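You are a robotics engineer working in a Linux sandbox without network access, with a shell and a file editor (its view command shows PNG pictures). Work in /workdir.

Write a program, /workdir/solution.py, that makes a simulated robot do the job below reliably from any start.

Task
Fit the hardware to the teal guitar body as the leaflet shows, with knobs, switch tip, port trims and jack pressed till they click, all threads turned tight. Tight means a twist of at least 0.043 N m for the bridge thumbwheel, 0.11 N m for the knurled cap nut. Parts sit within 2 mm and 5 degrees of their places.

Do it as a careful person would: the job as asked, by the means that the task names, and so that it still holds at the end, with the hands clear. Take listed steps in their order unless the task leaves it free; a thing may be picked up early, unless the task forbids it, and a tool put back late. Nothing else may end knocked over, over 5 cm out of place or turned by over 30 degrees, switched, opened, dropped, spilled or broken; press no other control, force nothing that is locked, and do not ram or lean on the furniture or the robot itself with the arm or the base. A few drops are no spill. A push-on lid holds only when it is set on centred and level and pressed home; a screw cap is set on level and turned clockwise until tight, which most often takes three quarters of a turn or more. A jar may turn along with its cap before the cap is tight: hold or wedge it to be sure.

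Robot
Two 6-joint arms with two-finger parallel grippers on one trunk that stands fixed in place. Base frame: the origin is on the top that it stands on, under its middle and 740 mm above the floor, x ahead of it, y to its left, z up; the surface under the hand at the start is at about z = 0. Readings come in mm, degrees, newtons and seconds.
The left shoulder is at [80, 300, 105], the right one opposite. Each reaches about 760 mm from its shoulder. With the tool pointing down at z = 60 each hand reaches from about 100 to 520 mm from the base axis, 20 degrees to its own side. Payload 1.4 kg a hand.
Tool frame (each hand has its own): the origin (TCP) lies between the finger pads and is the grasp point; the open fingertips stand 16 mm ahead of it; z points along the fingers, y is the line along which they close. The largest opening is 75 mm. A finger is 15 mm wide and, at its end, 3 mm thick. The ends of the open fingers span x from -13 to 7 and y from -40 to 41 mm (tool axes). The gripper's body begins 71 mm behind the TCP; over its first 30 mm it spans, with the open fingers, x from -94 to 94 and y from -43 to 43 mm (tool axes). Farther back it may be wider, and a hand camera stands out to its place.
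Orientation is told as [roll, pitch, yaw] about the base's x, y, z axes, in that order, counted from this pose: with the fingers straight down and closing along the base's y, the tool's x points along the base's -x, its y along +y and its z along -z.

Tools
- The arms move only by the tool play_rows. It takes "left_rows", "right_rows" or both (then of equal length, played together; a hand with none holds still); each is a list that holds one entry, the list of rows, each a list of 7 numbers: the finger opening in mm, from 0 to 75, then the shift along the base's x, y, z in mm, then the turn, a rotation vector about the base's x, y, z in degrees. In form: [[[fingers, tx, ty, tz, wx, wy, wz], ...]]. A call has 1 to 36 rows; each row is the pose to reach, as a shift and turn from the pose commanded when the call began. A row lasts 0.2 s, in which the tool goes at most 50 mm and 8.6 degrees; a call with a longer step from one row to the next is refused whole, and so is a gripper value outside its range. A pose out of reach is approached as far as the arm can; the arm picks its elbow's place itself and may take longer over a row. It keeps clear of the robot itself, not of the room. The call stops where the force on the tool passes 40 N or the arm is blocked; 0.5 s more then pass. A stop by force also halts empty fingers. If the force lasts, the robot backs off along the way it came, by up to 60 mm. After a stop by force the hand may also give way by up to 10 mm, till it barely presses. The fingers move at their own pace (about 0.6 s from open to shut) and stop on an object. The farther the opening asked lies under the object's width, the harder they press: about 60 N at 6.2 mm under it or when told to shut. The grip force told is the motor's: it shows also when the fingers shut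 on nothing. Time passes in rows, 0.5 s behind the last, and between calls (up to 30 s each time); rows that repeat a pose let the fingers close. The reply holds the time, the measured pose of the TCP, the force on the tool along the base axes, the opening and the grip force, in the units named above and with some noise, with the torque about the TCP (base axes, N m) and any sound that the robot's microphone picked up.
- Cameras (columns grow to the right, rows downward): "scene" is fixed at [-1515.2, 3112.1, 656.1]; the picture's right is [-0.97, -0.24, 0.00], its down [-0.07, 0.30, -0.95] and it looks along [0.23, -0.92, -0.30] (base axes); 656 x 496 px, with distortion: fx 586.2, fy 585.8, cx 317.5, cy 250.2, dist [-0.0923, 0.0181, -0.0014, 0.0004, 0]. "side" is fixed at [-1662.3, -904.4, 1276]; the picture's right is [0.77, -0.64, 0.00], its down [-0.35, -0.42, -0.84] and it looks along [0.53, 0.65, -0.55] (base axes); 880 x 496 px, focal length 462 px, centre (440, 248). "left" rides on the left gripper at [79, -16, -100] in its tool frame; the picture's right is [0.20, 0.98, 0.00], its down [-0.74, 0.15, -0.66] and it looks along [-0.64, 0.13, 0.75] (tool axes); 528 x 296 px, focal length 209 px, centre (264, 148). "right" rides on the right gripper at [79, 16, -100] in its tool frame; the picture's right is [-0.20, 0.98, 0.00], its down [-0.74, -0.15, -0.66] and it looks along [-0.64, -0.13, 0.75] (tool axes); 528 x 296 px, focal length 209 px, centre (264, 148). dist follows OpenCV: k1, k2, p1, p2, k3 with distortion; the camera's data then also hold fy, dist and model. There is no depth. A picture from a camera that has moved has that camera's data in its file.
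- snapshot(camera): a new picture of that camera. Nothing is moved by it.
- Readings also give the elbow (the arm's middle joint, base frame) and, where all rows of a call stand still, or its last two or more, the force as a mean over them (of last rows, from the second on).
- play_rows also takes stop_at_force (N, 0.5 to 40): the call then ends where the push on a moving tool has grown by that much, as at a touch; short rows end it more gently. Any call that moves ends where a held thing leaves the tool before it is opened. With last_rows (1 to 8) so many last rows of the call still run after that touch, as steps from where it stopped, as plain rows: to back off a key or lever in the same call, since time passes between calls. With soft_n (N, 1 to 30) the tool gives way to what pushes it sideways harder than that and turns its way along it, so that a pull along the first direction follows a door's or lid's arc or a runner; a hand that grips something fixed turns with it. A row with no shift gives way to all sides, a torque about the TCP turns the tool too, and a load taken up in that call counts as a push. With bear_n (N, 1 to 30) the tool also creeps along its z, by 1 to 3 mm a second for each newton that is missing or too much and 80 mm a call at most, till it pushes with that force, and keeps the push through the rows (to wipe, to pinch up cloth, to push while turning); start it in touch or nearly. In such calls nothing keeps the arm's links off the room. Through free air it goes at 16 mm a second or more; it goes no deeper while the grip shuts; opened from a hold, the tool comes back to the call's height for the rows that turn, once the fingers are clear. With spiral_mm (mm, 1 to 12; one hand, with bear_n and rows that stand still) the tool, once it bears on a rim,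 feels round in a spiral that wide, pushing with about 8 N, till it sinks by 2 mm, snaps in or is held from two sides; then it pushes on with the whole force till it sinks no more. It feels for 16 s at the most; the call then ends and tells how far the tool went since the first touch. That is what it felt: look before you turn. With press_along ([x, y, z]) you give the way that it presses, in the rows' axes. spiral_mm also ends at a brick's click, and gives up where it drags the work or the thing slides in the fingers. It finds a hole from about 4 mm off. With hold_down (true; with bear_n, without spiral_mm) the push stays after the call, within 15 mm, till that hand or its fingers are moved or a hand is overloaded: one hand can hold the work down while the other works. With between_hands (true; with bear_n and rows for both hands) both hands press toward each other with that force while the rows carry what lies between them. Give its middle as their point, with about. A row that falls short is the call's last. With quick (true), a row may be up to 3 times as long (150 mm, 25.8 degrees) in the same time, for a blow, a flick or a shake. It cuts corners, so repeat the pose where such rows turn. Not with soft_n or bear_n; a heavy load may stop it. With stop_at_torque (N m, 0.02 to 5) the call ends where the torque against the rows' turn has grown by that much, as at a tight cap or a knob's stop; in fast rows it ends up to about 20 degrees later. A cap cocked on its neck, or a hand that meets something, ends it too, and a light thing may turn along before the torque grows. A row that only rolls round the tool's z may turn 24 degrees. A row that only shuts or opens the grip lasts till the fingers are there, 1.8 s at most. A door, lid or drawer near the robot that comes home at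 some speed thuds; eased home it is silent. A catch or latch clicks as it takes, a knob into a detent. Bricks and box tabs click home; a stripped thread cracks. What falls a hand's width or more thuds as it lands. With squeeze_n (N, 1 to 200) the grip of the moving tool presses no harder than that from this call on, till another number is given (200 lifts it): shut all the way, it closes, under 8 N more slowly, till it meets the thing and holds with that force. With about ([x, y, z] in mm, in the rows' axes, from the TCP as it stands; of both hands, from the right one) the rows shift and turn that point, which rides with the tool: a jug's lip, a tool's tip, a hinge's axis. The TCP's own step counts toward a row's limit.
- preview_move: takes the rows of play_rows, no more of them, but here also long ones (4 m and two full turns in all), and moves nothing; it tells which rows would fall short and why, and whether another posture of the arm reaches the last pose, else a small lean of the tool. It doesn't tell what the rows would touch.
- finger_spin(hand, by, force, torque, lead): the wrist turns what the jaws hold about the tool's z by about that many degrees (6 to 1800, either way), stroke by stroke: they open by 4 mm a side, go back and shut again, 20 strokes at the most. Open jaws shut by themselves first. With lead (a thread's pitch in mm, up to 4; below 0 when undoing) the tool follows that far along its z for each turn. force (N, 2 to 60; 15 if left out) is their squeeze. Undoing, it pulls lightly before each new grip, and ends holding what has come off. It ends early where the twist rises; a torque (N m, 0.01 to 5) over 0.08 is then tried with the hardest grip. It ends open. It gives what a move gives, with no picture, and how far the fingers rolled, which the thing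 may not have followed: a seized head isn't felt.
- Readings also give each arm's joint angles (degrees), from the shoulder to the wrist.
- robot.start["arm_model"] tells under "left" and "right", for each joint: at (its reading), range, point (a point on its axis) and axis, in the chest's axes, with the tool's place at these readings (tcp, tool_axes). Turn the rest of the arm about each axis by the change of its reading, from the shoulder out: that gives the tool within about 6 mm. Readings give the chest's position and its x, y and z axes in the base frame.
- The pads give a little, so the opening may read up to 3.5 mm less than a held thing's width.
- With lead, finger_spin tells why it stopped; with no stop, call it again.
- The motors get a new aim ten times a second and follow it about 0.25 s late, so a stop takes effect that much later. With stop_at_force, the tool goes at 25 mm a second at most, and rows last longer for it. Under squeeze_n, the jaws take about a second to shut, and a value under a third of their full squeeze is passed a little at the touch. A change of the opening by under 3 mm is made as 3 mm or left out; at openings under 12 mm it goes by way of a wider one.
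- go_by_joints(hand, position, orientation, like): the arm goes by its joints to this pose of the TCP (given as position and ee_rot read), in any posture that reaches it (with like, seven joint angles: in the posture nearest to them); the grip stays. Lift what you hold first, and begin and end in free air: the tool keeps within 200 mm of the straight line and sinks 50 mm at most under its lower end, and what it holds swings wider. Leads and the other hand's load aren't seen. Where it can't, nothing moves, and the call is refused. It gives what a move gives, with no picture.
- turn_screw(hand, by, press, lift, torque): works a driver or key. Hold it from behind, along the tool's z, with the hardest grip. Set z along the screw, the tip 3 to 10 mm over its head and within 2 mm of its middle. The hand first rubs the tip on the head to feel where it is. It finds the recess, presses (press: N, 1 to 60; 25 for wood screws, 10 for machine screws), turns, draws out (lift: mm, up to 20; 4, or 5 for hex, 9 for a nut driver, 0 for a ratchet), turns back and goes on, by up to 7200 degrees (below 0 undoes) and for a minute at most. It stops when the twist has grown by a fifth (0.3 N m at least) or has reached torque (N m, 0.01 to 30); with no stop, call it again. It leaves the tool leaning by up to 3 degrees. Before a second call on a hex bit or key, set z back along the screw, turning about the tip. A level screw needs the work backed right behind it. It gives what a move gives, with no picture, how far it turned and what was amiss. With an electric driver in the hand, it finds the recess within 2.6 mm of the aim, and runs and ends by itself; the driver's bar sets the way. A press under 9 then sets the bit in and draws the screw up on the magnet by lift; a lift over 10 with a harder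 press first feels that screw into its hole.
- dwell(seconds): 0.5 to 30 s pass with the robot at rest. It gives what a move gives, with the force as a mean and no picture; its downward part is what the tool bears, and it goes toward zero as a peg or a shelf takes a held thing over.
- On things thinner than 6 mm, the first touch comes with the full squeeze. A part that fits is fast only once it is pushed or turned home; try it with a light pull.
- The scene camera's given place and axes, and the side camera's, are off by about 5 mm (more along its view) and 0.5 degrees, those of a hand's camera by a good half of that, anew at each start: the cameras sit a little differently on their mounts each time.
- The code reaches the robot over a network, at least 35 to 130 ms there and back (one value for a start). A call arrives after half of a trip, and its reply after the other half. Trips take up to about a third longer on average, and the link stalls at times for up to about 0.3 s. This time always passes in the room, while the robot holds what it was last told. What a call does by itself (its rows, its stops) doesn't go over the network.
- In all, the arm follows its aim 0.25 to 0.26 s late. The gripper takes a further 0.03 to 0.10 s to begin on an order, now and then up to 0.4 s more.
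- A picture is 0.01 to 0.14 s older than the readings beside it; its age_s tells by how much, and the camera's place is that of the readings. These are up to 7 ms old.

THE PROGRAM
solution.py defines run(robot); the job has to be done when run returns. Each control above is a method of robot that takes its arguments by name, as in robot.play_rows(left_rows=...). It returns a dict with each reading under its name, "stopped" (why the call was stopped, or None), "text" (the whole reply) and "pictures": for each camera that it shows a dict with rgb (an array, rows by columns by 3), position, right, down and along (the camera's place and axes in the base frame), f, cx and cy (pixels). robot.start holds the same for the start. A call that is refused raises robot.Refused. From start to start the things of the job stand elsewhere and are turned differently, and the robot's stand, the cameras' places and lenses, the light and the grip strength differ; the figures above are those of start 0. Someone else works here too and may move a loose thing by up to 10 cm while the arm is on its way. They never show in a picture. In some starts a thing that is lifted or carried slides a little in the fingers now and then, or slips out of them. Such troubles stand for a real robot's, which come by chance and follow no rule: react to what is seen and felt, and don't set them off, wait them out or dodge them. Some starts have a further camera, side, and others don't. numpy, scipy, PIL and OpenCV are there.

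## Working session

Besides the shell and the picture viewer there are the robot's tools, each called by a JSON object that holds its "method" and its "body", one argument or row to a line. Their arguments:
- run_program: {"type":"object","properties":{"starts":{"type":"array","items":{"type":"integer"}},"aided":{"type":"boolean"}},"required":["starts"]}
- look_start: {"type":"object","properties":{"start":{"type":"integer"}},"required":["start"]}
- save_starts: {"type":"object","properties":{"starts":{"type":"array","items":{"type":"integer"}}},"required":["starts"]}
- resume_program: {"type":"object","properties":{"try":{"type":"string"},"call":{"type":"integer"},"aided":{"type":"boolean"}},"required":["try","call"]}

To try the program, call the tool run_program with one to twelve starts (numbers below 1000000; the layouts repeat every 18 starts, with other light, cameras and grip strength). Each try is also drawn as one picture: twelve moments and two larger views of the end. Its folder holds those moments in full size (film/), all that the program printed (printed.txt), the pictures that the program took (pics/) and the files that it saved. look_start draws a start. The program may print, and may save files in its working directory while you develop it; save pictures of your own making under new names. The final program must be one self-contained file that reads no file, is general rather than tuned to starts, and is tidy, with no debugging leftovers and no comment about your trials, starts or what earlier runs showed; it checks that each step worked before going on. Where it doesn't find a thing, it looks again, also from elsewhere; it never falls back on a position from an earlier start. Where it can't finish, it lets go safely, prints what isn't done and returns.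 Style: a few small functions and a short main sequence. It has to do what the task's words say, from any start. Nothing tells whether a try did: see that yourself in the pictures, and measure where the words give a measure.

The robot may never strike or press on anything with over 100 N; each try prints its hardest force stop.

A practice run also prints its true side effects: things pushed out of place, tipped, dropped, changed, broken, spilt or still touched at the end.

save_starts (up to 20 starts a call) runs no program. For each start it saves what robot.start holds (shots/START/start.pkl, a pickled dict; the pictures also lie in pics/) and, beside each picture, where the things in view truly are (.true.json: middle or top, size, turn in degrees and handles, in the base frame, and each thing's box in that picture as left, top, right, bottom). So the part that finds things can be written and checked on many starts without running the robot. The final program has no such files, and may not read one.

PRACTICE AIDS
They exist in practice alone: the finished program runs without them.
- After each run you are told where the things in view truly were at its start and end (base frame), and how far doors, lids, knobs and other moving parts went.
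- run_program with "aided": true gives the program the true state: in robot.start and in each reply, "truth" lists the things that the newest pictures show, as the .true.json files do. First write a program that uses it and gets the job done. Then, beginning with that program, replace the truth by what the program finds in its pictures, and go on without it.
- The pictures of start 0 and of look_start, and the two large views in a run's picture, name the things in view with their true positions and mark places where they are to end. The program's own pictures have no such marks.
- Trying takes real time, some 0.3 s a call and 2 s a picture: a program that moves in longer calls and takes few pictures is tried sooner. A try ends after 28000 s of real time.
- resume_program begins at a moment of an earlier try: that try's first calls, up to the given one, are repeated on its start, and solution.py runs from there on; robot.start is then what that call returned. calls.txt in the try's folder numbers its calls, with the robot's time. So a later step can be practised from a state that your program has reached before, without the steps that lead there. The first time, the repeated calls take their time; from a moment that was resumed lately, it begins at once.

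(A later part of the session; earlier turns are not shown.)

```bash
cd /workdir; mkdir -p tmp; python3 - <<'E'
import json,glob
for s in range(18):
    th={}
    for f in glob.glob(f'shots/{s}/pics/*.true.json'):
        for t in json.load(open(f))['things']:
            th[(t['name'],tuple(t['centre']))]=t
    print('== start',s)
    for t in th.values():
        print('  ',t['name'],t['centre'],t['size'],t['yaw'],t['tilt'],t['foot_top_z'],{k:v for k,v in t.items() if k not in('name','centre','size','yaw','tilt','foot_top_z','box')} or '')
E
```

```text
== start 0
   open black pickup [153.0, -444.0, 12.0] [38.0, 70.0, 23.0] 109.0 0 [0.0, 23.0] 
   covered silver pickup [405.0, -410.0, 12.0] [38.0, 70.0, 23.0] 73.0 0 [0.0, 23.0] 
   pickup ring [280.0, -615.0, 4.0] [46.0, 91.0, 8.0] 174.0 0 [0.0, 8.0] 
   pickup ring [548.0, -402.0, 4.0] [46.0, 91.0, 8.0] -38.0 0 [0.0, 8.0] 
   silver tailpiece [409.0, 131.0, 6.0] [18.0, 102.0, 12.0] -75.0 0 [0.0, 12.0] 
   control panel [301.0, 213.0, 18.0] [176.0, 35.0, 37.0] 19.0 0 [0.0, 37.0] 
   black knob [402.0, 300.0, 9.0] [19.0, 19.0, 18.0] -96.0 0 [0.0, 18.0] 
   knurled cap nut [326.0, -493.0, 27.0] [16.0, 16.0, 14.0] -88.0 0 [20.0, 34.0] 
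   knurled cap nut [366.0, -492.0, 27.0] [16.0, 16.0, 14.0] -88.0 0 [20.0, 34.0] 
   amber switch tip [406.0, -491.0, 29.0] [10.0, 10.0, 17.0] -88.0 0 [20.0, 37.0] 
   large port trim [432.0, 372.0, 8.0] [39.0, 39.0, 15.0] 90.0 0 [0.0, 15.0] 
   peg board [346.0, -493.0, 13.0] [40.0, 250.0, 25.0] -88.0 0 [0.0, 25.0] 
   teal guitar body [358.0, -99.0, 29.0] [367.0, 334.0, 58.0] -90.0 0 [0.0, 58.0] 
   hardware leaflet [644.0, -100.0, 133.0] [420.0, 193.0, 265.0] -90.0 0 [0.0, 265.0] 
   lid [615.0, -650.0, 88.0] [202.0, 202.0, 34.0] -90.0 0 [71.0, 105.0] {'handles': [[615.0, -650.0, 100.0]]}
   biscuit tin [615.0, -650.0, 43.0] [196.0, 196.0, 85.0] -90.0 0 [0.0, 85.0] 
== start 1
   open black pickup [245.0, -358.0, 12.0] [38.0, 70.0, 23.0] 2.0 0 [0.0, 23.0] 
   covered silver pickup [395.0, -387.0, 12.0] [38.0, 70.0, 23.0] 159.0 0 [0.0, 23.0] 
   pickup ring [96.0, -457.0, 4.0] [46.0, 91.0, 8.0] 33.0 0 [0.0, 8.0] 
   pickup ring [448.0, -609.0, 4.0] [46.0, 91.0, 8.0] -15.0 0 [0.0, 8.0] 
   gold bridge [142.0, 134.0, 6.0] [13.0, 87.0, 12.0] -58.0 0 [0.0, 12.0] 
   silver tailpiece [427.0, 125.0, 6.0] [18.0, 102.0, 12.0] -77.0 0 [0.0, 12.0] 
   control panel [511.0, 212.0, 18.0] [176.0, 35.0, 37.0] 9.0 0 [0.0, 37.0] 
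   black knob [439.0, 414.0, 9.0] [19.0, 19.0, 18.0] -47.0 0 [0.0, 18.0] 
   black knob [552.0, 320.0, 9.0] [19.0, 19.0, 18.0] 91.0 0 [0.0, 18.0] 
   bridge thumbwheel [265.0, -505.0, 23.0] [18.0, 17.0, 6.0] -90.0 0 [20.0, 26.0] 
   knurled cap nut [345.0, -505.0, 27.0] [16.0, 16.0, 14.0] -90.0 0 [20.0, 34.0] 
   bridge thumbwheel [305.0, -505.0, 23.0] [18.0, 17.0, 6.0] -90.0 0 [20.0, 26.0] 
   knurled cap nut [385.0, -505.0, 27.0] [16.0, 16.0, 14.0] -90.0 0 [20.0, 34.0] 
   amber switch tip [425.0, -505.0, 29.0] [10.0, 10.0, 17.0] -90.0 0 [20.0, 37.0] 
   jack socket [549.0, -417.0, 10.0] [22.0, 22.0, 30.0] -13.0 80 [-4.0, 23.0] 
   small port trim [485.0, 300.0, 8.0] [31.0, 31.0, 15.0] 49.0 0 [0.0, 15.0] 
== start 2
   open black pickup [283.0, -317.0, 12.0] [38.0, 70.0, 23.0] 170.0 0 [0.0, 23.0] 
   covered silver pickup [503.0, -266.0, 12.0] [38.0, 70.0, 23.0] 168.0 0 [0.0, 23.0] 
   pickup ring [152.0, -230.0, 4.0] [46.0, 91.0, 8.0] 96.0 0 [0.0, 8.0] 
   pickup ring [330.0, -474.0, 4.0] [46.0, 91.0, 8.0] -129.0 0 [0.0, 8.0] 
   gold bridge [124.0, 168.0, 6.0] [13.0, 87.0, 12.0] -122.0 0 [0.0, 12.0] 
   silver tailpiece [383.0, 272.0, 6.0] [18.0, 102.0, 12.0] 90.0 0 [0.0, 12.0] 
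   control panel [565.0, 328.0, 18.0] [176.0, 35.0, 37.0] -21.0 0 [0.0, 37.0] 
   black knob [445.0, 533.0, 9.0] [19.0, 19.0, 18.0] 73.0 0 [0.0, 18.0] 
   black knob [459.0, 231.0, 9.0] [19.0, 19.0, 18.0] -156.0 0 [0.0, 18.0] 
   black knob [387.0, 498.0, 9.0] [19.0, 19.0, 18.0] 96.0 0 [0.0, 18.0] 
   bridge thumbwheel [359.0, -374.0, 23.0] [18.0, 17.0, 6.0] -86.0 0 [20.0, 26.0] 
   knurled cap nut [439.0, -368.0, 27.0] [16.0, 16.0, 14.0] -86.0 0 [20.0, 34.0] 
   bridge thumbwheel [399.0, -371.0, 23.0] [18.0, 17.0, 6.0] -86.0 0 [20.0, 26.0] 
   knurled cap nut [479.0, -365.0, 27.0] [16.0, 16.0, 14.0] -86.0 0 [20.0, 34.0] 
   amber switch tip [519.0, -362.0, 29.0] [10.0, 10.0, 17.0] -86.0 0 [20.0, 37.0] 
   jack socket [246.0, -416.0, 10.0] [22.0, 22.0, 30.0] 71.0 80 [-4.0, 23.0] 
== start 3
   open black pickup [160.0, -724.0, 12.0] [38.0, 70.0, 23.0] 75.0 0 [0.0, 23.0] 
   covered silver pickup [392.0, -541.0, 12.0] [38.0, 70.0, 23.0] -177.0 0 [0.0, 23.0] 
   pickup ring [196.0, -561.0, 4.0] [46.0, 91.0, 8.0] -118.0 0 [0.0, 8.0] 
   pickup ring [559.0, -597.0, 4.0] [46.0, 91.0, 8.0] -76.0 0 [0.0, 8.0] 
   gold bridge [291.0, -92.0, 6.0] [13.0, 87.0, 12.0] 90.0 0 [0.0, 12.0] 
   silver tailpiece [133.0, 73.0, 6.0] [18.0, 102.0, 12.0] 129.0 0 [0.0, 12.0] 
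   control panel [363.0, -23.0, 18.0] [176.0, 35.0, 37.0] 5.0 0 [0.0, 37.0] 
   black knob [285.0, 168.0, 9.0] [19.0, 19.0, 18.0] 126.0 0 [0.0, 18.0] 
   black knob [415.0, 193.0, 9.0] [19.0, 19.0, 18.0] 16.0 0 [0.0, 18.0] 
   black knob [112.0, -19.0, 9.0] [19.0, 19.0, 18.0] -145.0 0 [0.0, 18.0] 
   black knob [483.0, 6.0, 9.0] [19.0, 19.0, 18.0] 170.0 0 [0.0, 18.0] 
   bridge thumbwheel [265.0, -705.0, 23.0] [18.0, 17.0, 6.0] -90.0 0 [20.0, 26.0] 
   knurled cap nut [345.0, -705.0, 27.0] [16.0, 16.0, 14.0] -90.0 0 [20.0, 34.0] 
   bridge thumbwheel [305.0, -705.0, 23.0] [18.0, 17.0, 6.0] -90.0 0 [20.0, 26.0] 
   knurled cap nut [385.0, -705.0, 27.0] [16.0, 16.0, 14.0] -90.0 0 [20.0, 34.0] 
   jack socket [222.0, -655.0, 10.0] [22.0, 22.0, 30.0] -70.0 80 [-7.0, 26.0] 
== start 4
   open black pickup [126.0, 13.0, 12.0] [38.0, 70.0, 23.0] 39.0 0 [0.0, 23.0] 
   covered silver pickup [419.0, -82.0, 12.0] [38.0, 70.0, 23.0] -20.0 0 [0.0, 23.0] 
   pickup ring [334.0, -302.0, 4.0] [46.0, 91.0, 8.0] 64.0 0 [0.0, 8.0] 
   pickup ring [564.0, -87.0, 4.0] [46.0, 91.0, 8.0] -49.0 0 [0.0, 8.0] 
   gold bridge [291.0, 486.0, 6.0] [13.0, 87.0, 12.0] -60.0 0 [0.0, 12.0] 
   silver tailpiece [322.0, 593.0, 6.0] [18.0, 102.0, 12.0] -85.0 0 [0.0, 12.0] 
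   control panel [383.0, 758.0, 18.0] [176.0, 35.0, 37.0] 28.0 0 [0.0, 37.0] 
   black knob [463.0, 601.0, 9.0] [19.0, 19.0, 18.0] -67.0 0 [0.0, 18.0] 
   black knob [123.0, 553.0, 9.0] [19.0, 19.0, 18.0] 37.0 0 [0.0, 18.0] 
   black knob [427.0, 497.0, 9.0] [19.0, 19.0, 18.0] 108.0 0 [0.0, 18.0] 
   black knob [508.0, 450.0, 9.0] [19.0, 19.0, 18.0] -48.0 0 [0.0, 18.0] 
   knurled cap nut [362.0, -181.0, 27.0] [16.0, 16.0, 14.0] -84.0 0 [20.0, 34.0] 
   amber switch tip [401.0, -177.0, 29.0] [10.0, 10.0, 17.0] -84.0 0 [20.0, 37.0] 
   jack socket [423.0, -269.0, 10.0] [22.0, 22.0, 30.0] -16.0 80 [-4.0, 24.0] 
   small port trim [182.0, 461.0, 8.0] [31.0, 31.0, 15.0] -27.0 0 [0.0, 15.0] 
   large port trim [555.0, 616.0, 8.0] [39.0, 39.0, 15.0] -101.0 0 [0.0, 15.0] 
== start 5
   open black pickup [646.0, -126.0, 12.0] [38.0, 70.0, 23.0] 42.0 0 [0.0, 23.0] 
   covered silver pickup [129.0, -44.0, 12.0] [38.0, 70.0, 23.0] 44.0 0 [0.0, 23.0] 
   pickup ring [311.0, -80.0, 4.0] [46.0, 91.0, 8.0] -32.0 0 [0.0, 8.0] 
   pickup ring [435.0, -126.0, 4.0] [46.0, 91.0, 8.0] -126.0 0 [0.0, 8.0] 
   gold bridge [553.0, 472.0, 6.0] [13.0, 87.0, 12.0] -92.0 0 [0.0, 12.0] 
   silver tailpiece [547.0, 641.0, 6.0] [18.0, 102.0, 12.0] 76.0 0 [0.0, 12.0] 
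   control panel [405.0, 458.0, 18.0] [176.0, 35.0, 37.0] -5.0 0 [0.0, 37.0] 
   black knob [482.0, 528.0, 9.0] [19.0, 19.0, 18.0] -166.0 0 [0.0, 18.0] 
   amber switch tip [367.0, -236.0, 29.0] [10.0, 10.0, 17.0] -91.0 0 [20.0, 37.0] 
   jack socket [448.0, -316.0, 10.0] [22.0, 22.0, 30.0] -32.0 80 [-5.0, 25.0] 
   large port trim [161.0, 551.0, 8.0] [39.0, 39.0, 15.0] 29.0 0 [0.0, 15.0] 
   teal guitar body [358.0, 201.0, 29.0] [367.0, 334.0, 58.0] -90.0 0 [0.0, 58.0] 
   peg board [307.0, -234.0, 13.0] [40.0, 250.0, 25.0] -91.0 0 [0.0, 25.0] 
   lid [615.0, -350.0, 88.0] [202.0, 202.0, 34.0] -90.0 0 [71.0, 105.0] {'handles': [[615.0, -350.0, 100.0]]}
   biscuit tin [615.0, -350.0, 43.0] [196.0, 196.0, 85.0] -90.0 0 [0.0, 85.0] 
   hardware leaflet [639.0, 200.0, 133.0] [420.0, 193.0, 265.0] -91.0 0 [0.0, 265.0] 
== start 6
   open black pickup [442.0, 55.0, 12.0] [38.0, 70.0, 23.0] -175.0 0 [0.0, 23.0] 
   covered silver pickup [103.0, -54.0, 12.0] [38.0, 70.0, 23.0] -79.0 0 [0.0, 23.0] 
   pickup ring [60.0, 140.0, 4.0] [46.0, 91.0, 8.0] -89.0 0 [0.0, 8.0] 
   pickup ring [234.0, -210.0, 4.0] [46.0, 91.0, 8.0] 50.0 0 [0.0, 8.0] 
   gold bridge [374.0, 675.0, 6.0] [13.0, 87.0, 12.0] 3.0 0 [0.0, 12.0] 
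   silver tailpiece [445.0, 562.0, 6.0] [18.0, 102.0, 12.0] -52.0 0 [0.0, 12.0] 
   control panel [558.0, 806.0, 18.0] [176.0, 35.0, 37.0] -11.0 0 [0.0, 37.0] 
   black knob [303.0, 531.0, 9.0] [19.0, 19.0, 18.0] -42.0 0 [0.0, 18.0] 
   black knob [339.0, 595.0, 9.0] [19.0, 19.0, 18.0] 16.0 0 [0.0, 18.0] 
   amber switch tip [451.0, -42.0, 29.0] [10.0, 10.0, 17.0] -93.0 0 [20.0, 37.0] 
   jack socket [561.0, -6.0, 10.0] [22.0, 22.0, 30.0] 159.0 80 [-4.0, 23.0] 
   large port trim [244.0, 749.0, 8.0] [39.0, 39.0, 15.0] 170.0 0 [0.0, 15.0] 
   small port trim [484.0, 640.0, 8.0] [31.0, 31.0, 15.0] 129.0 0 [0.0, 15.0] 
   teal guitar body [358.0, 301.0, 29.0] [367.0, 334.0, 58.0] -90.0 0 [0.0, 58.0] 
   lid [615.0, -250.0, 88.0] [202.0, 202.0, 34.0] -90.0 0 [71.0, 105.0] {'handles': [[615.0, -250.0, 100.0]]}
   hardware leaflet [644.0, 300.0, 133.0] [420.0, 193.0, 265.0] -90.0 0 [0.0, 265.0] 
== start 7
   open black pickup [446.0, 18.0, 12.0] [38.0, 70.0, 23.0] 89.0 0 [0.0, 23.0] 
   covered silver pickup [601.0, -97.0, 12.0] [38.0, 70.0, 23.0] -70.0 0 [0.0, 23.0] 
   pickup ring [300.0, -225.0, 4.0] [46.0, 91.0, 8.0] 8.0 0 [0.0, 8.0] 
   pickup ring [127.0, 57.0, 4.0] [46.0, 91.0, 8.0] 80.0 0 [0.0, 8.0] 
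   gold bridge [177.0, 517.0, 6.0] [13.0, 87.0, 12.0] 77.0 0 [0.0, 12.0] 
   silver tailpiece [532.0, 643.0, 6.0] [18.0, 102.0, 12.0] 29.0 0 [0.0, 12.0] 
   control panel [383.0, 575.0, 18.0] [176.0, 35.0, 37.0] 40.0 0 [0.0, 37.0] 
   black knob [527.0, 548.0, 9.0] [19.0, 19.0, 18.0] -169.0 0 [0.0, 18.0] 
   knurled cap nut [392.0, -91.0, 27.0] [16.0, 16.0, 14.0] -85.0 0 [20.0, 34.0] 
   amber switch tip [432.0, -88.0, 29.0] [10.0, 10.0, 17.0] -85.0 0 [20.0, 37.0] 
   small port trim [535.0, 781.0, 8.0] [31.0, 31.0, 15.0] -84.0 0 [0.0, 15.0] 
   teal guitar body [358.0, 301.0, 29.0] [367.0, 334.0, 58.0] -90.0 0 [0.0, 58.0] 
   lid [615.0, -250.0, 88.0] [202.0, 202.0, 34.0] -90.0 0 [71.0, 105.0] {'handles': [[615.0, -250.0, 100.0]]}
   hardware leaflet [644.0, 300.0, 133.0] [420.0, 193.0, 265.0] -90.0 0 [0.0, 265.0] 
   peg board [372.0, -93.0, 13.0] [40.0, 250.0, 25.0] -85.0 0 [0.0, 25.0] 
   biscuit tin [615.0, -250.0, 43.0] [196.0, 196.0, 85.0] -90.0 0 [0.0, 85.0] 
== start 8
   open black pickup [78.0, -455.0, 12.0] [38.0, 70.0, 23.0] -148.0 0 [0.0, 23.0] 
   covered silver pickup [257.0, -608.0, 12.0] [38.0, 70.0, 23.0] -97.0 0 [0.0, 23.0] 
   pickup ring [325.0, -809.0, 4.0] [46.0, 91.0, 8.0] -132.0 0 [0.0, 8.0] 
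   pickup ring [450.0, -547.0, 4.0] [46.0, 91.0, 8.0] 44.0 0 [0.0, 8.0] 
   gold bridge [352.0, 235.0, 6.0] [13.0, 87.0, 12.0] 102.0 0 [0.0, 12.0] 
   silver tailpiece [525.0, 113.0, 6.0] [18.0, 102.0, 12.0] 89.0 0 [0.0, 12.0] 
   control panel [436.0, -79.0, 18.0] [176.0, 35.0, 37.0] -1.0 0 [0.0, 37.0] 
   black knob [513.0, 50.0, 9.0] [19.0, 19.0, 18.0] -42.0 0 [0.0, 18.0] 
   black knob [477.0, 166.0, 9.0] [19.0, 19.0, 18.0] 2.0 0 [0.0, 18.0] 
   jack socket [551.0, -669.0, 10.0] [22.0, 22.0, 30.0] 150.0 80 [-4.0, 23.0] 
   large port trim [419.0, 66.0, 8.0] [39.0, 39.0, 15.0] 164.0 0 [0.0, 15.0] 
   small port trim [186.0, -59.0, 8.0] [31.0, 31.0, 15.0] -73.0 0 [0.0, 15.0] 
   teal guitar body [358.0, -299.0, 29.0] [367.0, 334.0, 58.0] -90.0 0 [0.0, 58.0] 
   hardware leaflet [642.0, -187.0, 133.0] [420.0, 193.0, 265.0] -91.0 0 [0.0, 265.0] 
   peg board [367.0, -693.0, 13.0] [40.0, 250.0, 25.0] -86.0 0 [0.0, 25.0] 
== start 9
   open black pickup [186.0, -159.0, 12.0] [38.0, 70.0, 23.0] -8.0 0 [0.0, 23.0] 
   covered silver pickup [291.0, -142.0, 12.0] [38.0, 70.0, 23.0] -152.0 0 [0.0, 23.0] 
   pickup ring [366.0, -254.0, 4.0] [46.0, 91.0, 8.0] -89.0 0 [0.0, 8.0] 
   pickup ring [528.0, -178.0, 4.0] [46.0, 91.0, 8.0] 169.0 0 [0.0, 8.0] 
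   gold bridge [233.0, 401.0, 6.0] [13.0, 87.0, 12.0] 2.0 0 [0.0, 12.0] 
   silver tailpiece [323.0, 521.0, 6.0] [18.0, 102.0, 12.0] 75.0 0 [0.0, 12.0] 
   control panel [358.0, 415.0, 18.0] [176.0, 35.0, 37.0] 155.0 0 [0.0, 37.0] 
   black knob [229.0, 498.0, 9.0] [19.0, 19.0, 18.0] 29.0 0 [0.0, 18.0] 
   black knob [486.0, 431.0, 9.0] [19.0, 19.0, 18.0] 122.0 0 [0.0, 18.0] 
   black knob [283.0, 311.0, 9.0] [19.0, 19.0, 18.0] -151.0 0 [0.0, 18.0] 
   amber switch tip [336.0, -325.0, 29.0] [10.0, 10.0, 17.0] -82.0 0 [20.0, 37.0] 
   jack socket [452.0, -267.0, 10.0] [22.0, 22.0, 30.0] -37.0 80 [-7.0, 27.0] 
   small port trim [501.0, 348.0, 8.0] [31.0, 31.0, 15.0] -44.0 0 [0.0, 15.0] 
   large port trim [586.0, 443.0, 8.0] [39.0, 39.0, 15.0] -40.0 0 [0.0, 15.0] 
   small port trim [608.0, 531.0, 8.0] [31.0, 31.0, 15.0] 173.0 0 [0.0, 15.0] 
   peg board [277.0, -333.0, 13.0] [40.0, 250.0, 25.0] -82.0 0 [0.0, 25.0] 
== start 10
   open black pickup [418.0, -553.0, 12.0] [38.0, 70.0, 23.0] 82.0 0 [0.0, 23.0] 
   covered silver pickup [321.0, -558.0, 12.0] [38.0, 70.0, 23.0] -9.0 0 [0.0, 23.0] 
   pickup ring [75.0, -517.0, 4.0] [46.0, 91.0, 8.0] 15.0 0 [0.0, 8.0] 
   pickup ring [581.0, -598.0, 4.0] [46.0, 91.0, 8.0] -8.0 0 [0.0, 8.0] 
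   gold bridge [458.0, 1.0, 6.0] [13.0, 87.0, 12.0] 173.0 0 [0.0, 12.0] 
   silver tailpiece [353.0, -32.0, 6.0] [18.0, 102.0, 12.0] -142.0 0 [0.0, 12.0] 
   control panel [180.0, -6.0, 18.0] [176.0, 35.0, 37.0] 169.0 0 [0.0, 37.0] 
   black knob [442.0, 213.0, 9.0] [19.0, 19.0, 18.0] -22.0 0 [0.0, 18.0] 
   black knob [449.0, -84.0, 9.0] [19.0, 19.0, 18.0] 117.0 0 [0.0, 18.0] 
   black knob [75.0, -124.0, 9.0] [19.0, 19.0, 18.0] 75.0 0 [0.0, 18.0] 
   black knob [495.0, 72.0, 9.0] [19.0, 19.0, 18.0] -10.0 0 [0.0, 18.0] 
   bridge thumbwheel [194.0, -718.0, 23.0] [18.0, 17.0, 6.0] -101.0 0 [20.0, 26.0] 
   knurled cap nut [272.0, -733.0, 27.0] [16.0, 16.0, 14.0] -101.0 0 [20.0, 34.0] 
   bridge thumbwheel [233.0, -725.0, 23.0] [18.0, 17.0, 6.0] -101.0 0 [20.0, 26.0] 
   knurled cap nut [312.0, -741.0, 27.0] [16.0, 16.0, 14.0] -101.0 0 [20.0, 34.0] 
   jack socket [256.0, -656.0, 10.0] [22.0, 22.0, 30.0] -157.0 81 [-6.0, 25.0] 
== start 11
   open black pickup [142.0, -584.0, 12.0] [38.0, 70.0, 23.0] 3.0 0 [0.0, 23.0] 
   covered silver pickup [407.0, -580.0, 12.0] [38.0, 70.0, 23.0] -81.0 0 [0.0, 23.0] 
   pickup ring [415.0, -817.0, 4.0] [46.0, 91.0, 8.0] -41.0 0 [0.0, 8.0] 
   pickup ring [339.0, -648.0, 4.0] [46.0, 91.0, 8.0] 90.0 0 [0.0, 8.0] 
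   gold bridge [239.0, 34.0, 6.0] [13.0, 87.0, 12.0] 150.0 0 [0.0, 12.0] 
   silver tailpiece [350.0, 47.0, 6.0] [18.0, 102.0, 12.0] 91.0 0 [0.0, 12.0] 
   control panel [375.0, 168.0, 18.0] [176.0, 35.0, 37.0] -82.0 0 [0.0, 37.0] 
   black knob [533.0, 143.0, 9.0] [19.0, 19.0, 18.0] -151.0 0 [0.0, 18.0] 
   black knob [516.0, -61.0, 9.0] [19.0, 19.0, 18.0] -31.0 0 [0.0, 18.0] 
   jack socket [334.0, -539.0, 10.0] [22.0, 22.0, 30.0] -32.0 81 [-6.0, 25.0] 
   large port trim [387.0, -68.0, 8.0] [39.0, 39.0, 15.0] -14.0 0 [0.0, 15.0] 
   small port trim [517.0, 67.0, 8.0] [31.0, 31.0, 15.0] 56.0 0 [0.0, 15.0] 
   teal guitar body [358.0, -299.0, 29.0] [367.0, 334.0, 58.0] -90.0 0 [0.0, 58.0] 
   hardware leaflet [647.0, -322.0, 133.0] [420.0, 193.0, 265.0] -90.0 0 [0.0, 265.0] 
   peg board [365.0, -705.0, 13.0] [40.0, 250.0, 25.0] -90.0 0 [0.0, 25.0] 
== start 12
   open black pickup [58.0, -494.0, 12.0] [38.0, 70.0, 23.0] -22.0 0 [0.0, 23.0] 
   covered silver pickup [280.0, -833.0, 12.0] [38.0, 70.0, 23.0] -5.0 0 [0.0, 23.0] 
   pickup ring [290.0, -537.0, 4.0] [46.0, 91.0, 8.0] -98.0 0 [0.0, 8.0] 
   pickup ring [143.0, -698.0, 4.0] [46.0, 91.0, 8.0] 5.0 0 [0.0, 8.0] 
   gold bridge [62.0, -157.0, 6.0] [13.0, 87.0, 12.0] 142.0 0 [0.0, 12.0] 
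   silver tailpiece [120.0, 79.0, 6.0] [18.0, 102.0, 12.0] -1.0 0 [0.0, 12.0] 
   control panel [463.0, 233.0, 18.0] [176.0, 35.0, 37.0] 171.0 0 [0.0, 37.0] 
   black knob [380.0, 62.0, 9.0] [19.0, 19.0, 18.0] 46.0 0 [0.0, 18.0] 
   black knob [227.0, 249.0, 9.0] [19.0, 19.0, 18.0] -35.0 0 [0.0, 18.0] 
   black knob [402.0, 2.0, 9.0] [19.0, 19.0, 18.0] 137.0 0 [0.0, 18.0] 
   black knob [443.0, 89.0, 9.0] [19.0, 19.0, 18.0] 116.0 0 [0.0, 18.0] 
   bridge thumbwheel [284.0, -705.0, 23.0] [18.0, 17.0, 6.0] -88.0 0 [20.0, 26.0] 
   knurled cap nut [364.0, -703.0, 27.0] [16.0, 16.0, 14.0] -88.0 0 [20.0, 34.0] 
   bridge thumbwheel [324.0, -704.0, 23.0] [18.0, 17.0, 6.0] -88.0 0 [20.0, 26.0] 
   knurled cap nut [404.0, -702.0, 27.0] [16.0, 16.0, 14.0] -88.0 0 [20.0, 34.0] 
   amber switch tip [444.0, -700.0, 29.0] [10.0, 10.0, 17.0] -88.0 0 [20.0, 37.0] 
== start 13
   open black pickup [475.0, -547.0, 12.0] [38.0, 70.0, 23.0] 179.0 0 [0.0, 23.0] 
   covered silver pickup [399.0, -631.0, 12.0] [38.0, 70.0, 23.0] -110.0 0 [0.0, 23.0] 
   pickup ring [61.0, -502.0, 4.0] [46.0, 91.0, 8.0] -58.0 0 [0.0, 8.0] 
   pickup ring [652.0, -567.0, 4.0] [46.0, 91.0, 8.0] 62.0 0 [0.0, 8.0] 
   silver tailpiece [352.0, 230.0, 6.0] [18.0, 102.0, 12.0] -140.0 0 [0.0, 12.0] 
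   control panel [361.0, -46.0, 18.0] [176.0, 35.0, 37.0] 2.0 0 [0.0, 37.0] 
   black knob [494.0, -55.0, 9.0] [19.0, 19.0, 18.0] 79.0 0 [0.0, 18.0] 
   jack socket [381.0, -542.0, 10.0] [22.0, 22.0, 30.0] -51.0 80 [-8.0, 27.0] 
   large port trim [539.0, 124.0, 8.0] [39.0, 39.0, 15.0] 50.0 0 [0.0, 15.0] 
   small port trim [442.0, 221.0, 8.0] [31.0, 31.0, 15.0] 89.0 0 [0.0, 15.0] 
   teal guitar body [358.0, -299.0, 29.0] [367.0, 334.0, 58.0] -90.0 0 [0.0, 58.0] 
   hardware leaflet [638.0, -264.0, 133.0] [420.0, 193.0, 265.0] -90.0 0 [0.0, 265.0] 
== start 14
   open black pickup [127.0, -154.0, 12.0] [38.0, 70.0, 23.0] 39.0 0 [0.0, 23.0] 
   covered silver pickup [392.0, -398.0, 12.0] [38.0, 70.0, 23.0] -113.0 0 [0.0, 23.0] 
   pickup ring [285.0, -183.0, 4.0] [46.0, 91.0, 8.0] -165.0 0 [0.0, 8.0] 
   pickup ring [407.0, -162.0, 4.0] [46.0, 91.0, 8.0] -97.0 0 [0.0, 8.0] 
   gold bridge [557.0, 416.0, 6.0] [13.0, 87.0, 12.0] 135.0 0 [0.0, 12.0] 
   silver tailpiece [346.0, 320.0, 6.0] [18.0, 102.0, 12.0] 91.0 0 [0.0, 12.0] 
   control panel [374.0, 405.0, 18.0] [176.0, 35.0, 37.0] 4.0 0 [0.0, 37.0] 
   black knob [464.0, 454.0, 9.0] [19.0, 19.0, 18.0] 78.0 0 [0.0, 18.0] 
   black knob [399.0, 547.0, 9.0] [19.0, 19.0, 18.0] -157.0 0 [0.0, 18.0] 
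   black knob [526.0, 351.0, 9.0] [19.0, 19.0, 18.0] -48.0 0 [0.0, 18.0] 
   knurled cap nut [345.0, -305.0, 27.0] [16.0, 16.0, 14.0] -90.0 0 [20.0, 34.0] 
   knurled cap nut [385.0, -305.0, 27.0] [16.0, 16.0, 14.0] -90.0 0 [20.0, 34.0] 
   amber switch tip [425.0, -305.0, 29.0] [10.0, 10.0, 17.0] -90.0 0 [20.0, 37.0] 
   small port trim [383.0, 631.0, 8.0] [31.0, 31.0, 15.0] 143.0 0 [0.0, 15.0] 
   large port trim [293.0, 497.0, 8.0] [39.0, 39.0, 15.0] -102.0 0 [0.0, 15.0] 
   small port trim [394.0, 495.0, 8.0] [31.0, 31.0, 15.0] -168.0 0 [0.0, 15.0] 
== start 15
   open black pickup [134.0, -23.0, 12.0] [38.0, 70.0, 23.0] 101.0 0 [0.0, 23.0] 
   covered silver pickup [289.0, -289.0, 12.0] [38.0, 70.0, 23.0] -88.0 0 [0.0, 23.0] 
   pickup ring [374.0, -68.0, 4.0] [46.0, 91.0, 8.0] -13.0 0 [0.0, 8.0] 
   pickup ring [471.0, -88.0, 4.0] [46.0, 91.0, 8.0] -93.0 0 [0.0, 8.0] 
   gold bridge [363.0, 547.0, 6.0] [13.0, 87.0, 12.0] -37.0 0 [0.0, 12.0] 
   silver tailpiece [449.0, 442.0, 6.0] [18.0, 102.0, 12.0] 97.0 0 [0.0, 12.0] 
   control panel [201.0, 616.0, 18.0] [176.0, 35.0, 37.0] -109.0 0 [0.0, 37.0] 
   black knob [282.0, 597.0, 9.0] [19.0, 19.0, 18.0] 102.0 0 [0.0, 18.0] 
   black knob [438.0, 675.0, 9.0] [19.0, 19.0, 18.0] -132.0 0 [0.0, 18.0] 
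   black knob [652.0, 570.0, 9.0] [19.0, 19.0, 18.0] -70.0 0 [0.0, 18.0] 
   black knob [291.0, 503.0, 9.0] [19.0, 19.0, 18.0] 167.0 0 [0.0, 18.0] 
   knurled cap nut [359.0, -199.0, 27.0] [16.0, 16.0, 14.0] -91.0 0 [20.0, 34.0] 
   amber switch tip [399.0, -200.0, 29.0] [10.0, 10.0, 17.0] -91.0 0 [20.0, 37.0] 
   jack socket [399.0, -293.0, 10.0] [22.0, 22.0, 30.0] -65.0 80 [-6.0, 26.0] 
   small port trim [445.0, 541.0, 8.0] [31.0, 31.0, 15.0] -171.0 0 [0.0, 15.0] 
   large port trim [491.0, 677.0, 8.0] [39.0, 39.0, 15.0] -91.0 0 [0.0, 15.0] 
== start 16
   open black pickup [205.0, -553.0, 12.0] [38.0, 70.0, 23.0] 83.0 0 [0.0, 23.0] 
   covered silver pickup [119.0, -522.0, 12.0] [38.0, 70.0, 23.0] 1.0 0 [0.0, 23.0] 
   pickup ring [399.0, -557.0, 4.0] [46.0, 91.0, 8.0] -148.0 0 [0.0, 8.0] 
   pickup ring [554.0, -614.0, 4.0] [46.0, 91.0, 8.0] -73.0 0 [0.0, 8.0] 
   gold bridge [344.0, -82.0, 6.0] [13.0, 87.0, 12.0] -88.0 0 [0.0, 12.0] 
   silver tailpiece [513.0, 31.0, 6.0] [18.0, 102.0, 12.0] 126.0 0 [0.0, 12.0] 
   control panel [323.0, -14.0, 18.0] [176.0, 35.0, 37.0] 3.0 0 [0.0, 37.0] 
   black knob [78.0, -44.0, 9.0] [19.0, 19.0, 18.0] -6.0 0 [0.0, 18.0] 
   black knob [616.0, 157.0, 9.0] [19.0, 19.0, 18.0] -64.0 0 [0.0, 18.0] 
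   black knob [141.0, -88.0, 9.0] [19.0, 19.0, 18.0] -162.0 0 [0.0, 18.0] 
   black knob [81.0, -128.0, 9.0] [19.0, 19.0, 18.0] -39.0 0 [0.0, 18.0] 
   bridge thumbwheel [221.0, -706.0, 23.0] [18.0, 17.0, 6.0] -89.0 0 [20.0, 26.0] 
   knurled cap nut [301.0, -705.0, 27.0] [16.0, 16.0, 14.0] -89.0 0 [20.0, 34.0] 
   bridge thumbwheel [261.0, -705.0, 23.0] [18.0, 17.0, 6.0] -89.0 0 [20.0, 26.0] 
   knurled cap nut [341.0, -704.0, 27.0] [16.0, 16.0, 14.0] -89.0 0 [20.0, 34.0] 
   jack socket [308.0, -814.0, 10.0] [22.0, 22.0, 30.0] 13.0 81 [-6.0, 25.0] 
== start 17
   open black pickup [330.0, -434.0, 12.0] [38.0, 70.0, 23.0] -22.0 0 [0.0, 23.0] 
   covered silver pickup [502.0, -148.0, 12.0] [38.0, 70.0, 23.0] -175.0 0 [0.0, 23.0] 
   pickup ring [207.0, -163.0, 4.0] [46.0, 91.0, 8.0] 38.0 0 [0.0, 8.0] 
   pickup ring [326.0, -164.0, 4.0] [46.0, 91.0, 8.0] 129.0 0 [0.0, 8.0] 
   gold bridge [287.0, 489.0, 6.0] [13.0, 87.0, 12.0] 134.0 0 [0.0, 12.0] 
   silver tailpiece [592.0, 571.0, 6.0] [18.0, 102.0, 12.0] 101.0 0 [0.0, 12.0] 
   control panel [385.0, 368.0, 18.0] [176.0, 35.0, 37.0] -4.0 0 [0.0, 37.0] 
   black knob [418.0, 309.0, 9.0] [19.0, 19.0, 18.0] -175.0 0 [0.0, 18.0] 
   black knob [515.0, 499.0, 9.0] [19.0, 19.0, 18.0] 46.0 0 [0.0, 18.0] 
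   knurled cap nut [338.0, -301.0, 27.0] [16.0, 16.0, 14.0] -93.0 0 [20.0, 34.0] 
   knurled cap nut [378.0, -303.0, 27.0] [16.0, 16.0, 14.0] -93.0 0 [20.0, 34.0] 
   amber switch tip [418.0, -305.0, 29.0] [10.0, 10.0, 17.0] -93.0 0 [20.0, 37.0] 
   jack socket [478.0, -371.0, 10.0] [22.0, 22.0, 30.0] 150.0 80 [-6.0, 26.0] 
   large port trim [268.0, 586.0, 8.0] [39.0, 39.0, 15.0] -83.0 0 [0.0, 15.0] 
   small port trim [429.0, 464.0, 8.0] [31.0, 31.0, 15.0] 21.0 0 [0.0, 15.0] 
   peg board [358.0, -302.0, 13.0] [40.0, 250.0, 25.0] -93.0 0 [0.0, 25.0] 
```

```bash
cd /workdir; python3 - <<'E'
import pickle, numpy as np, cv2
for g in range(3):
    rows=[]
    for s in range(g*6,g*6+6):
        d=pickle.load(open(f'shots/{s}/start.pkl','rb'))
        p=d['pictures']
        print(s,list(p),d['left_position'],d['left_ee_rot'],d['right_position'],d['right_ee_rot'],d['chest position'],[ (p[c]['f'],p[c]['rgb'].shape,p[c].get('dist')) for c in ('left','right')], p['scene']['position'], p.get('side',{}).get('position'))
        r=np.hstack([p['right']['rgb'],p['left']['rgb']]).copy()
        cv2.putText(r,str(s),(5,20),0,0.7,(255,255,0),2)
        rows.append(r)
    cv2.imwrite(f'tmp/m{g}.png',np.vstack(rows)[:,:,::-1])
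E
```

```text
0 ['scene', 'right', 'left', 'side'] [396.7, 298.1, 131.7] [-0.1, 0.3, 0.2] [398.8, -297.6, 130.7] [0.2, -0.2, -0.2] [0.1, 0.0, 105.0] [(208.7, (296, 528, 3), None), (208.7, (296, 528, 3), None)] [-1515.2  3112.1   656.1] [-1662.3  -904.4  1276. ]
1 ['scene', 'right', 'left', 'side'] [398.5, 298.1, 131.3] [-0.1, -0.1, 0.1] [183.8, -528.5, 131.3] [-0.3, 0.3, 0.0] [-0.0, 0.1, 104.9] [(208.7, (296, 528, 3), None), (208.7, (296, 528, 3), None)] [ 192.9 -943.5 1481.7] [-1316.   3430.   1254.4]
2 ['scene', 'right', 'left', 'side'] [398.8, 297.7, 125.3] [-0.1, -0.2, 0.1] [397.4, -297.7, 129.8] [0.1, 0.5, -0.2] [0.0, 0.1, 104.8] [(208.7, (296, 528, 3), None), (208.7, (296, 528, 3), None)] [-860.5 -956.6 1488.9] [-1527.4  -690.4  1489.1]
3 ['scene', 'right', 'left', 'side'] [397.7, 297.9, 134.0] [-0.2, 0.1, 0.1] [397.2, -297.9, 131.8] [0.1, 0.2, -0.3] [0.1, 0.1, 105.2] [(208.7, (296, 528, 3), None), (208.7, (296, 528, 3), None)] [-99.6 -28.2 623.7] [-1963.5  -976.1   857.3]
4 ['scene', 'right', 'left', 'side'] [166.7, 537.0, 132.2] [0.5, 0.3, 0.1] [399.1, -297.8, 130.5] [0.2, -0.2, -0.1] [0.1, -0.0, 104.9] [(208.7, (296, 528, 3), None), (208.7, (296, 528, 3), None)] [-2386.5  3233.8  1081.2] [-2070.1  -553.6  1560.7]
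5 ['scene', 'right', 'left', 'side'] [399.1, 298.1, 119.7] [-0.1, -0.3, 0.1] [399.4, -298.0, 130.5] [0.3, -0.4, 0.1] [0.0, -0.1, 105.2] [(208.7, (296, 528, 3), None), (208.7, (296, 528, 3), None)] [-1715.1  3276.1   842.2] [-1670.1  -569.   1280.8]
6 ['scene', 'right', 'left', 'side'] [398.9, 298.0, 119.2] [-0.2, -0.2, 0.0] [400.1, -298.1, 130.7] [0.1, -0.5, -0.1] [0.1, 0.2, 105.1] [(208.7, (296, 528, 3), None), (208.7, (296, 528, 3), None)] [-1621.9  3478.6   558.2] [-1614.3  -551.3  1302.5]
7 ['scene', 'right', 'left', 'side'] [399.3, 297.7, 115.2] [-0.2, -0.4, 0.1] [398.4, -297.8, 130.4] [0.2, -0.1, -0.1] [0.2, 0.1, 105.0] [(208.7, (296, 528, 3), None), (208.7, (296, 528, 3), None)] [-1322.6  -501.1  1586.5] [-1985.4  3691.    836.3]
8 ['scene', 'right', 'left', 'side'] [397.6, 297.7, 131.8] [-0.2, 0.1, 0.1] [397.6, -298.3, 131.0] [0.1, 0.1, -0.2] [-0.0, 0.1, 105.2] [(208.7, (296, 528, 3), None), (208.7, (296, 528, 3), None)] [-2370.4 -1203.5   851.9] [-1237.4 -1083.4  1583.5]
9 ['scene', 'right', 'left', 'side'] [264.5, 469.8, 125.6] [0.3, 0.3, 0.1] [399.1, -298.2, 130.6] [0.1, -0.2, -0.2] [0.0, -0.1, 105.1] [(208.7, (296, 528, 3), None), (208.7, (296, 528, 3), None)] [-1696.5  3169.8   889. ] [-1294.1  -783.1  1299.5]
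10 ['scene', 'right', 'left', 'side'] [398.3, 297.7, 123.8] [-0.2, -0.2, 0.1] [397.1, -298.1, 129.8] [0.2, 0.5, 0.0] [-0.0, 0.1, 105.0] [(208.7, (296, 528, 3), None), (208.7, (296, 528, 3), None)] [-87.1 -26.7 636.1] [-1866.3 -1139.5   620. ]
11 ['scene', 'right', 'left', 'side'] [398.3, 297.6, 133.6] [-0.2, -0.1, 0.1] [397.2, -297.8, 131.1] [0.1, 0.2, -0.1] [-0.1, 0.1, 105.0] [(208.7, (296, 528, 3), None), (208.7, (296, 528, 3), None)] [-1226.6  3352.5   917.9] [-1295.5 -1095.7  1546.7]
12 ['scene', 'right', 'left', 'side'] [398.5, 297.8, 125.9] [-0.2, -0.1, 0.1] [398.7, -298.0, 130.8] [0.2, -0.1, 0.0] [-0.3, 0.0, 105.0] [(208.7, (296, 528, 3), None), (208.7, (296, 528, 3), None)] [-100.3  -26.   622.4] [-1712.1 -1046.2  1304.1]
13 ['scene', 'right', 'left', 'side'] [399.5, 297.9, 114.4] [-0.2, -0.3, 0.1] [398.4, -297.9, 130.9] [0.2, -0.1, -0.1] [0.1, -0.1, 104.9] [(208.7, (296, 528, 3), None), (208.7, (296, 528, 3), None)] [-1231.4 -1096.3  1540.2] [-1755.3  1871.8  1539.7]
14 ['scene', 'right', 'left', 'side'] [399.2, 297.2, 113.2] [-0.3, -0.3, 0.0] [399.4, -298.0, 130.4] [0.1, -0.4, -0.1] [-0.1, -0.2, 105.0] [(208.7, (296, 528, 3), None), (208.7, (296, 528, 3), None)] [-1490.4  3533.2  1352.3] [-1058.6  -783.1  1509.2]
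15 ['scene', 'right', 'left', 'side'] [174.0, 534.2, 131.2] [0.6, 0.2, 0.1] [397.6, -297.9, 130.8] [0.1, 0.1, -0.2] [-0.1, 0.1, 104.8] [(208.7, (296, 528, 3), None), (208.7, (296, 528, 3), None)] [-2354.1  2821.8   736.5] [-2046.6  -529.1   663. ]
16 ['scene', 'right', 'left', 'side'] [397.5, 297.3, 132.3] [-0.2, 0.1, 0.1] [398.0, -298.0, 130.6] [0.2, 0.0, -0.1] [-0.0, -0.0, 104.9] [(208.7, (296, 528, 3), None), (208.7, (296, 528, 3), None)] [-104.4  -24.1  618.4] [-1088.  -1125.5  1585.1]
17 ['scene', 'right', 'left', 'side'] [398.8, 297.7, 128.3] [-0.2, -0.2, 0.1] [398.0, -297.9, 130.9] [0.2, -0.1, -0.1] [-0.1, -0.0, 104.9] [(208.7, (296, 528, 3), None), (208.7, (296, 528, 3), None)] [-1455.4  3616.   1203.4] [-1645.2  -650.5  1381.5]
```

View /workdir/tmp/m0.png

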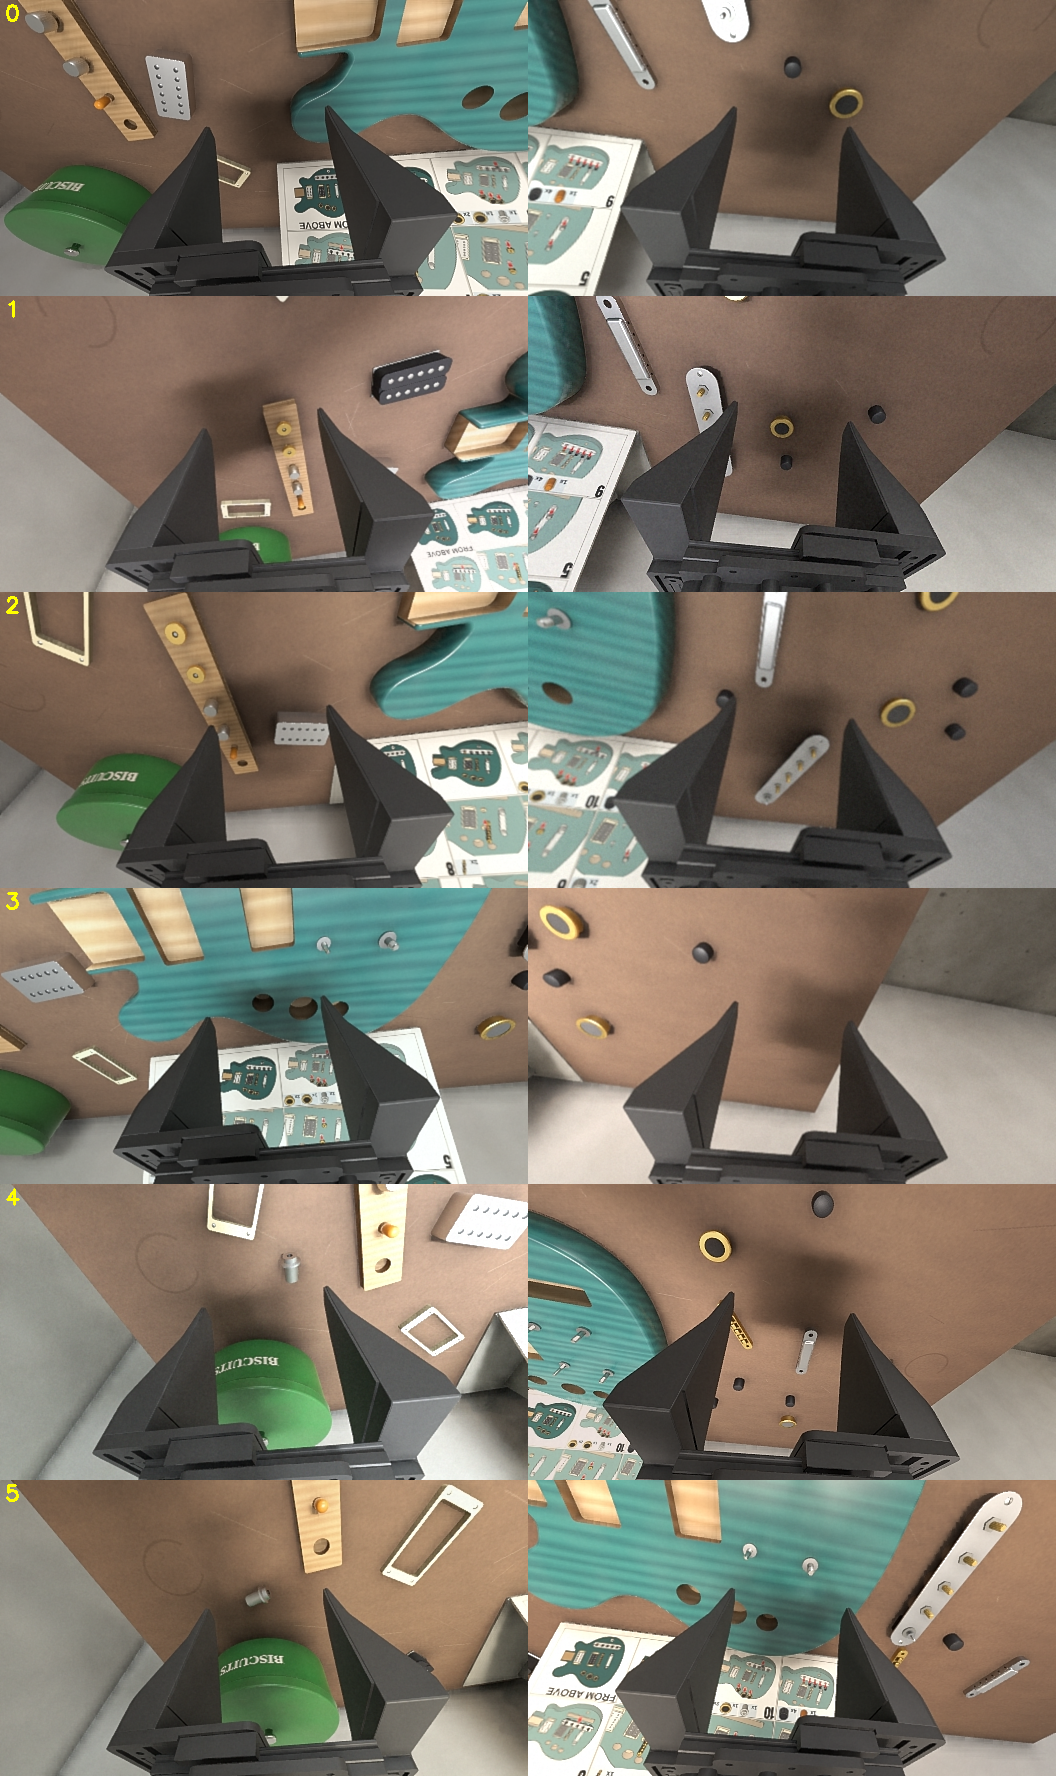

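View /workdir/shots/3/pics/000_scene.png

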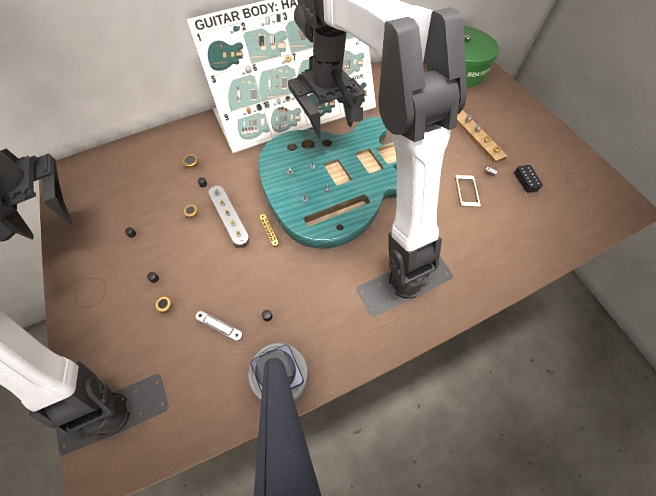

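```bash
cd /workdir; cat > solution.py <<'E'
import numpy as np, pickle, time
from scipy.spatial.transform import Rotation as Rot
R0=np.diag([-1.,1,-1])
def rot_of(e): return Rot.from_euler('xyz',e,degrees=True).as_matrix()@R0
def run(robot):
    st=robot.start
    print([k for k in st], dir(robot))
    cmd={h:[np.array(st[h+'_position']),rot_of(st[h+'_ee_rot'])] for h in('left','right')}
    log=[]
    def go(h,p,e,gap=75):
        p=np.array(p,float);R=rot_of(e)
        d=p-cmd[h][0]; w=Rot.from_matrix(R@cmd[h][1].T).as_rotvec(degrees=True)
        n=int(max(np.linalg.norm(d)/40,np.linalg.norm(w)/7))+1
        rows=[[gap,*(d*k/n),*(w*k/n)] for k in range(1,n+1)]
        rows=[[float(x) for x in r] for r in rows]
        print('PREVIEW',robot.preview_move(**{h+'_rows':[rows]})['text'])
        r=robot.play_rows(**{h+'_rows':[rows]})
        cmd[h]=[p,R]
        print(p,e,list(r['pictures']),r['text'])
        return r
    def snap(c):
        r=robot.snapshot(camera=c); log.append(r); print('SNAP',list(r),r['text']); return r
    go('right',[400,-298,230],[0,0,0])
    go('right',[400,-100,250],[0,0,0]); snap('right')
    go('right',[480,-100,300],[0,-35,0]); snap('right')
    for y in(-240,-150,-60,30):
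        go('right',[540,y,300],[0,-35,0]); snap('right')
        go('right',[540,y,220],[0,-35,0]); snap('right')
        go('right',[510,y,170],[0,-35,0]); snap('right')
        go('right',[510,y,250],[0,-35,0])
    pickle.dump(log,open('log.pkl','wb'))
E
```

```text
(no output)
```

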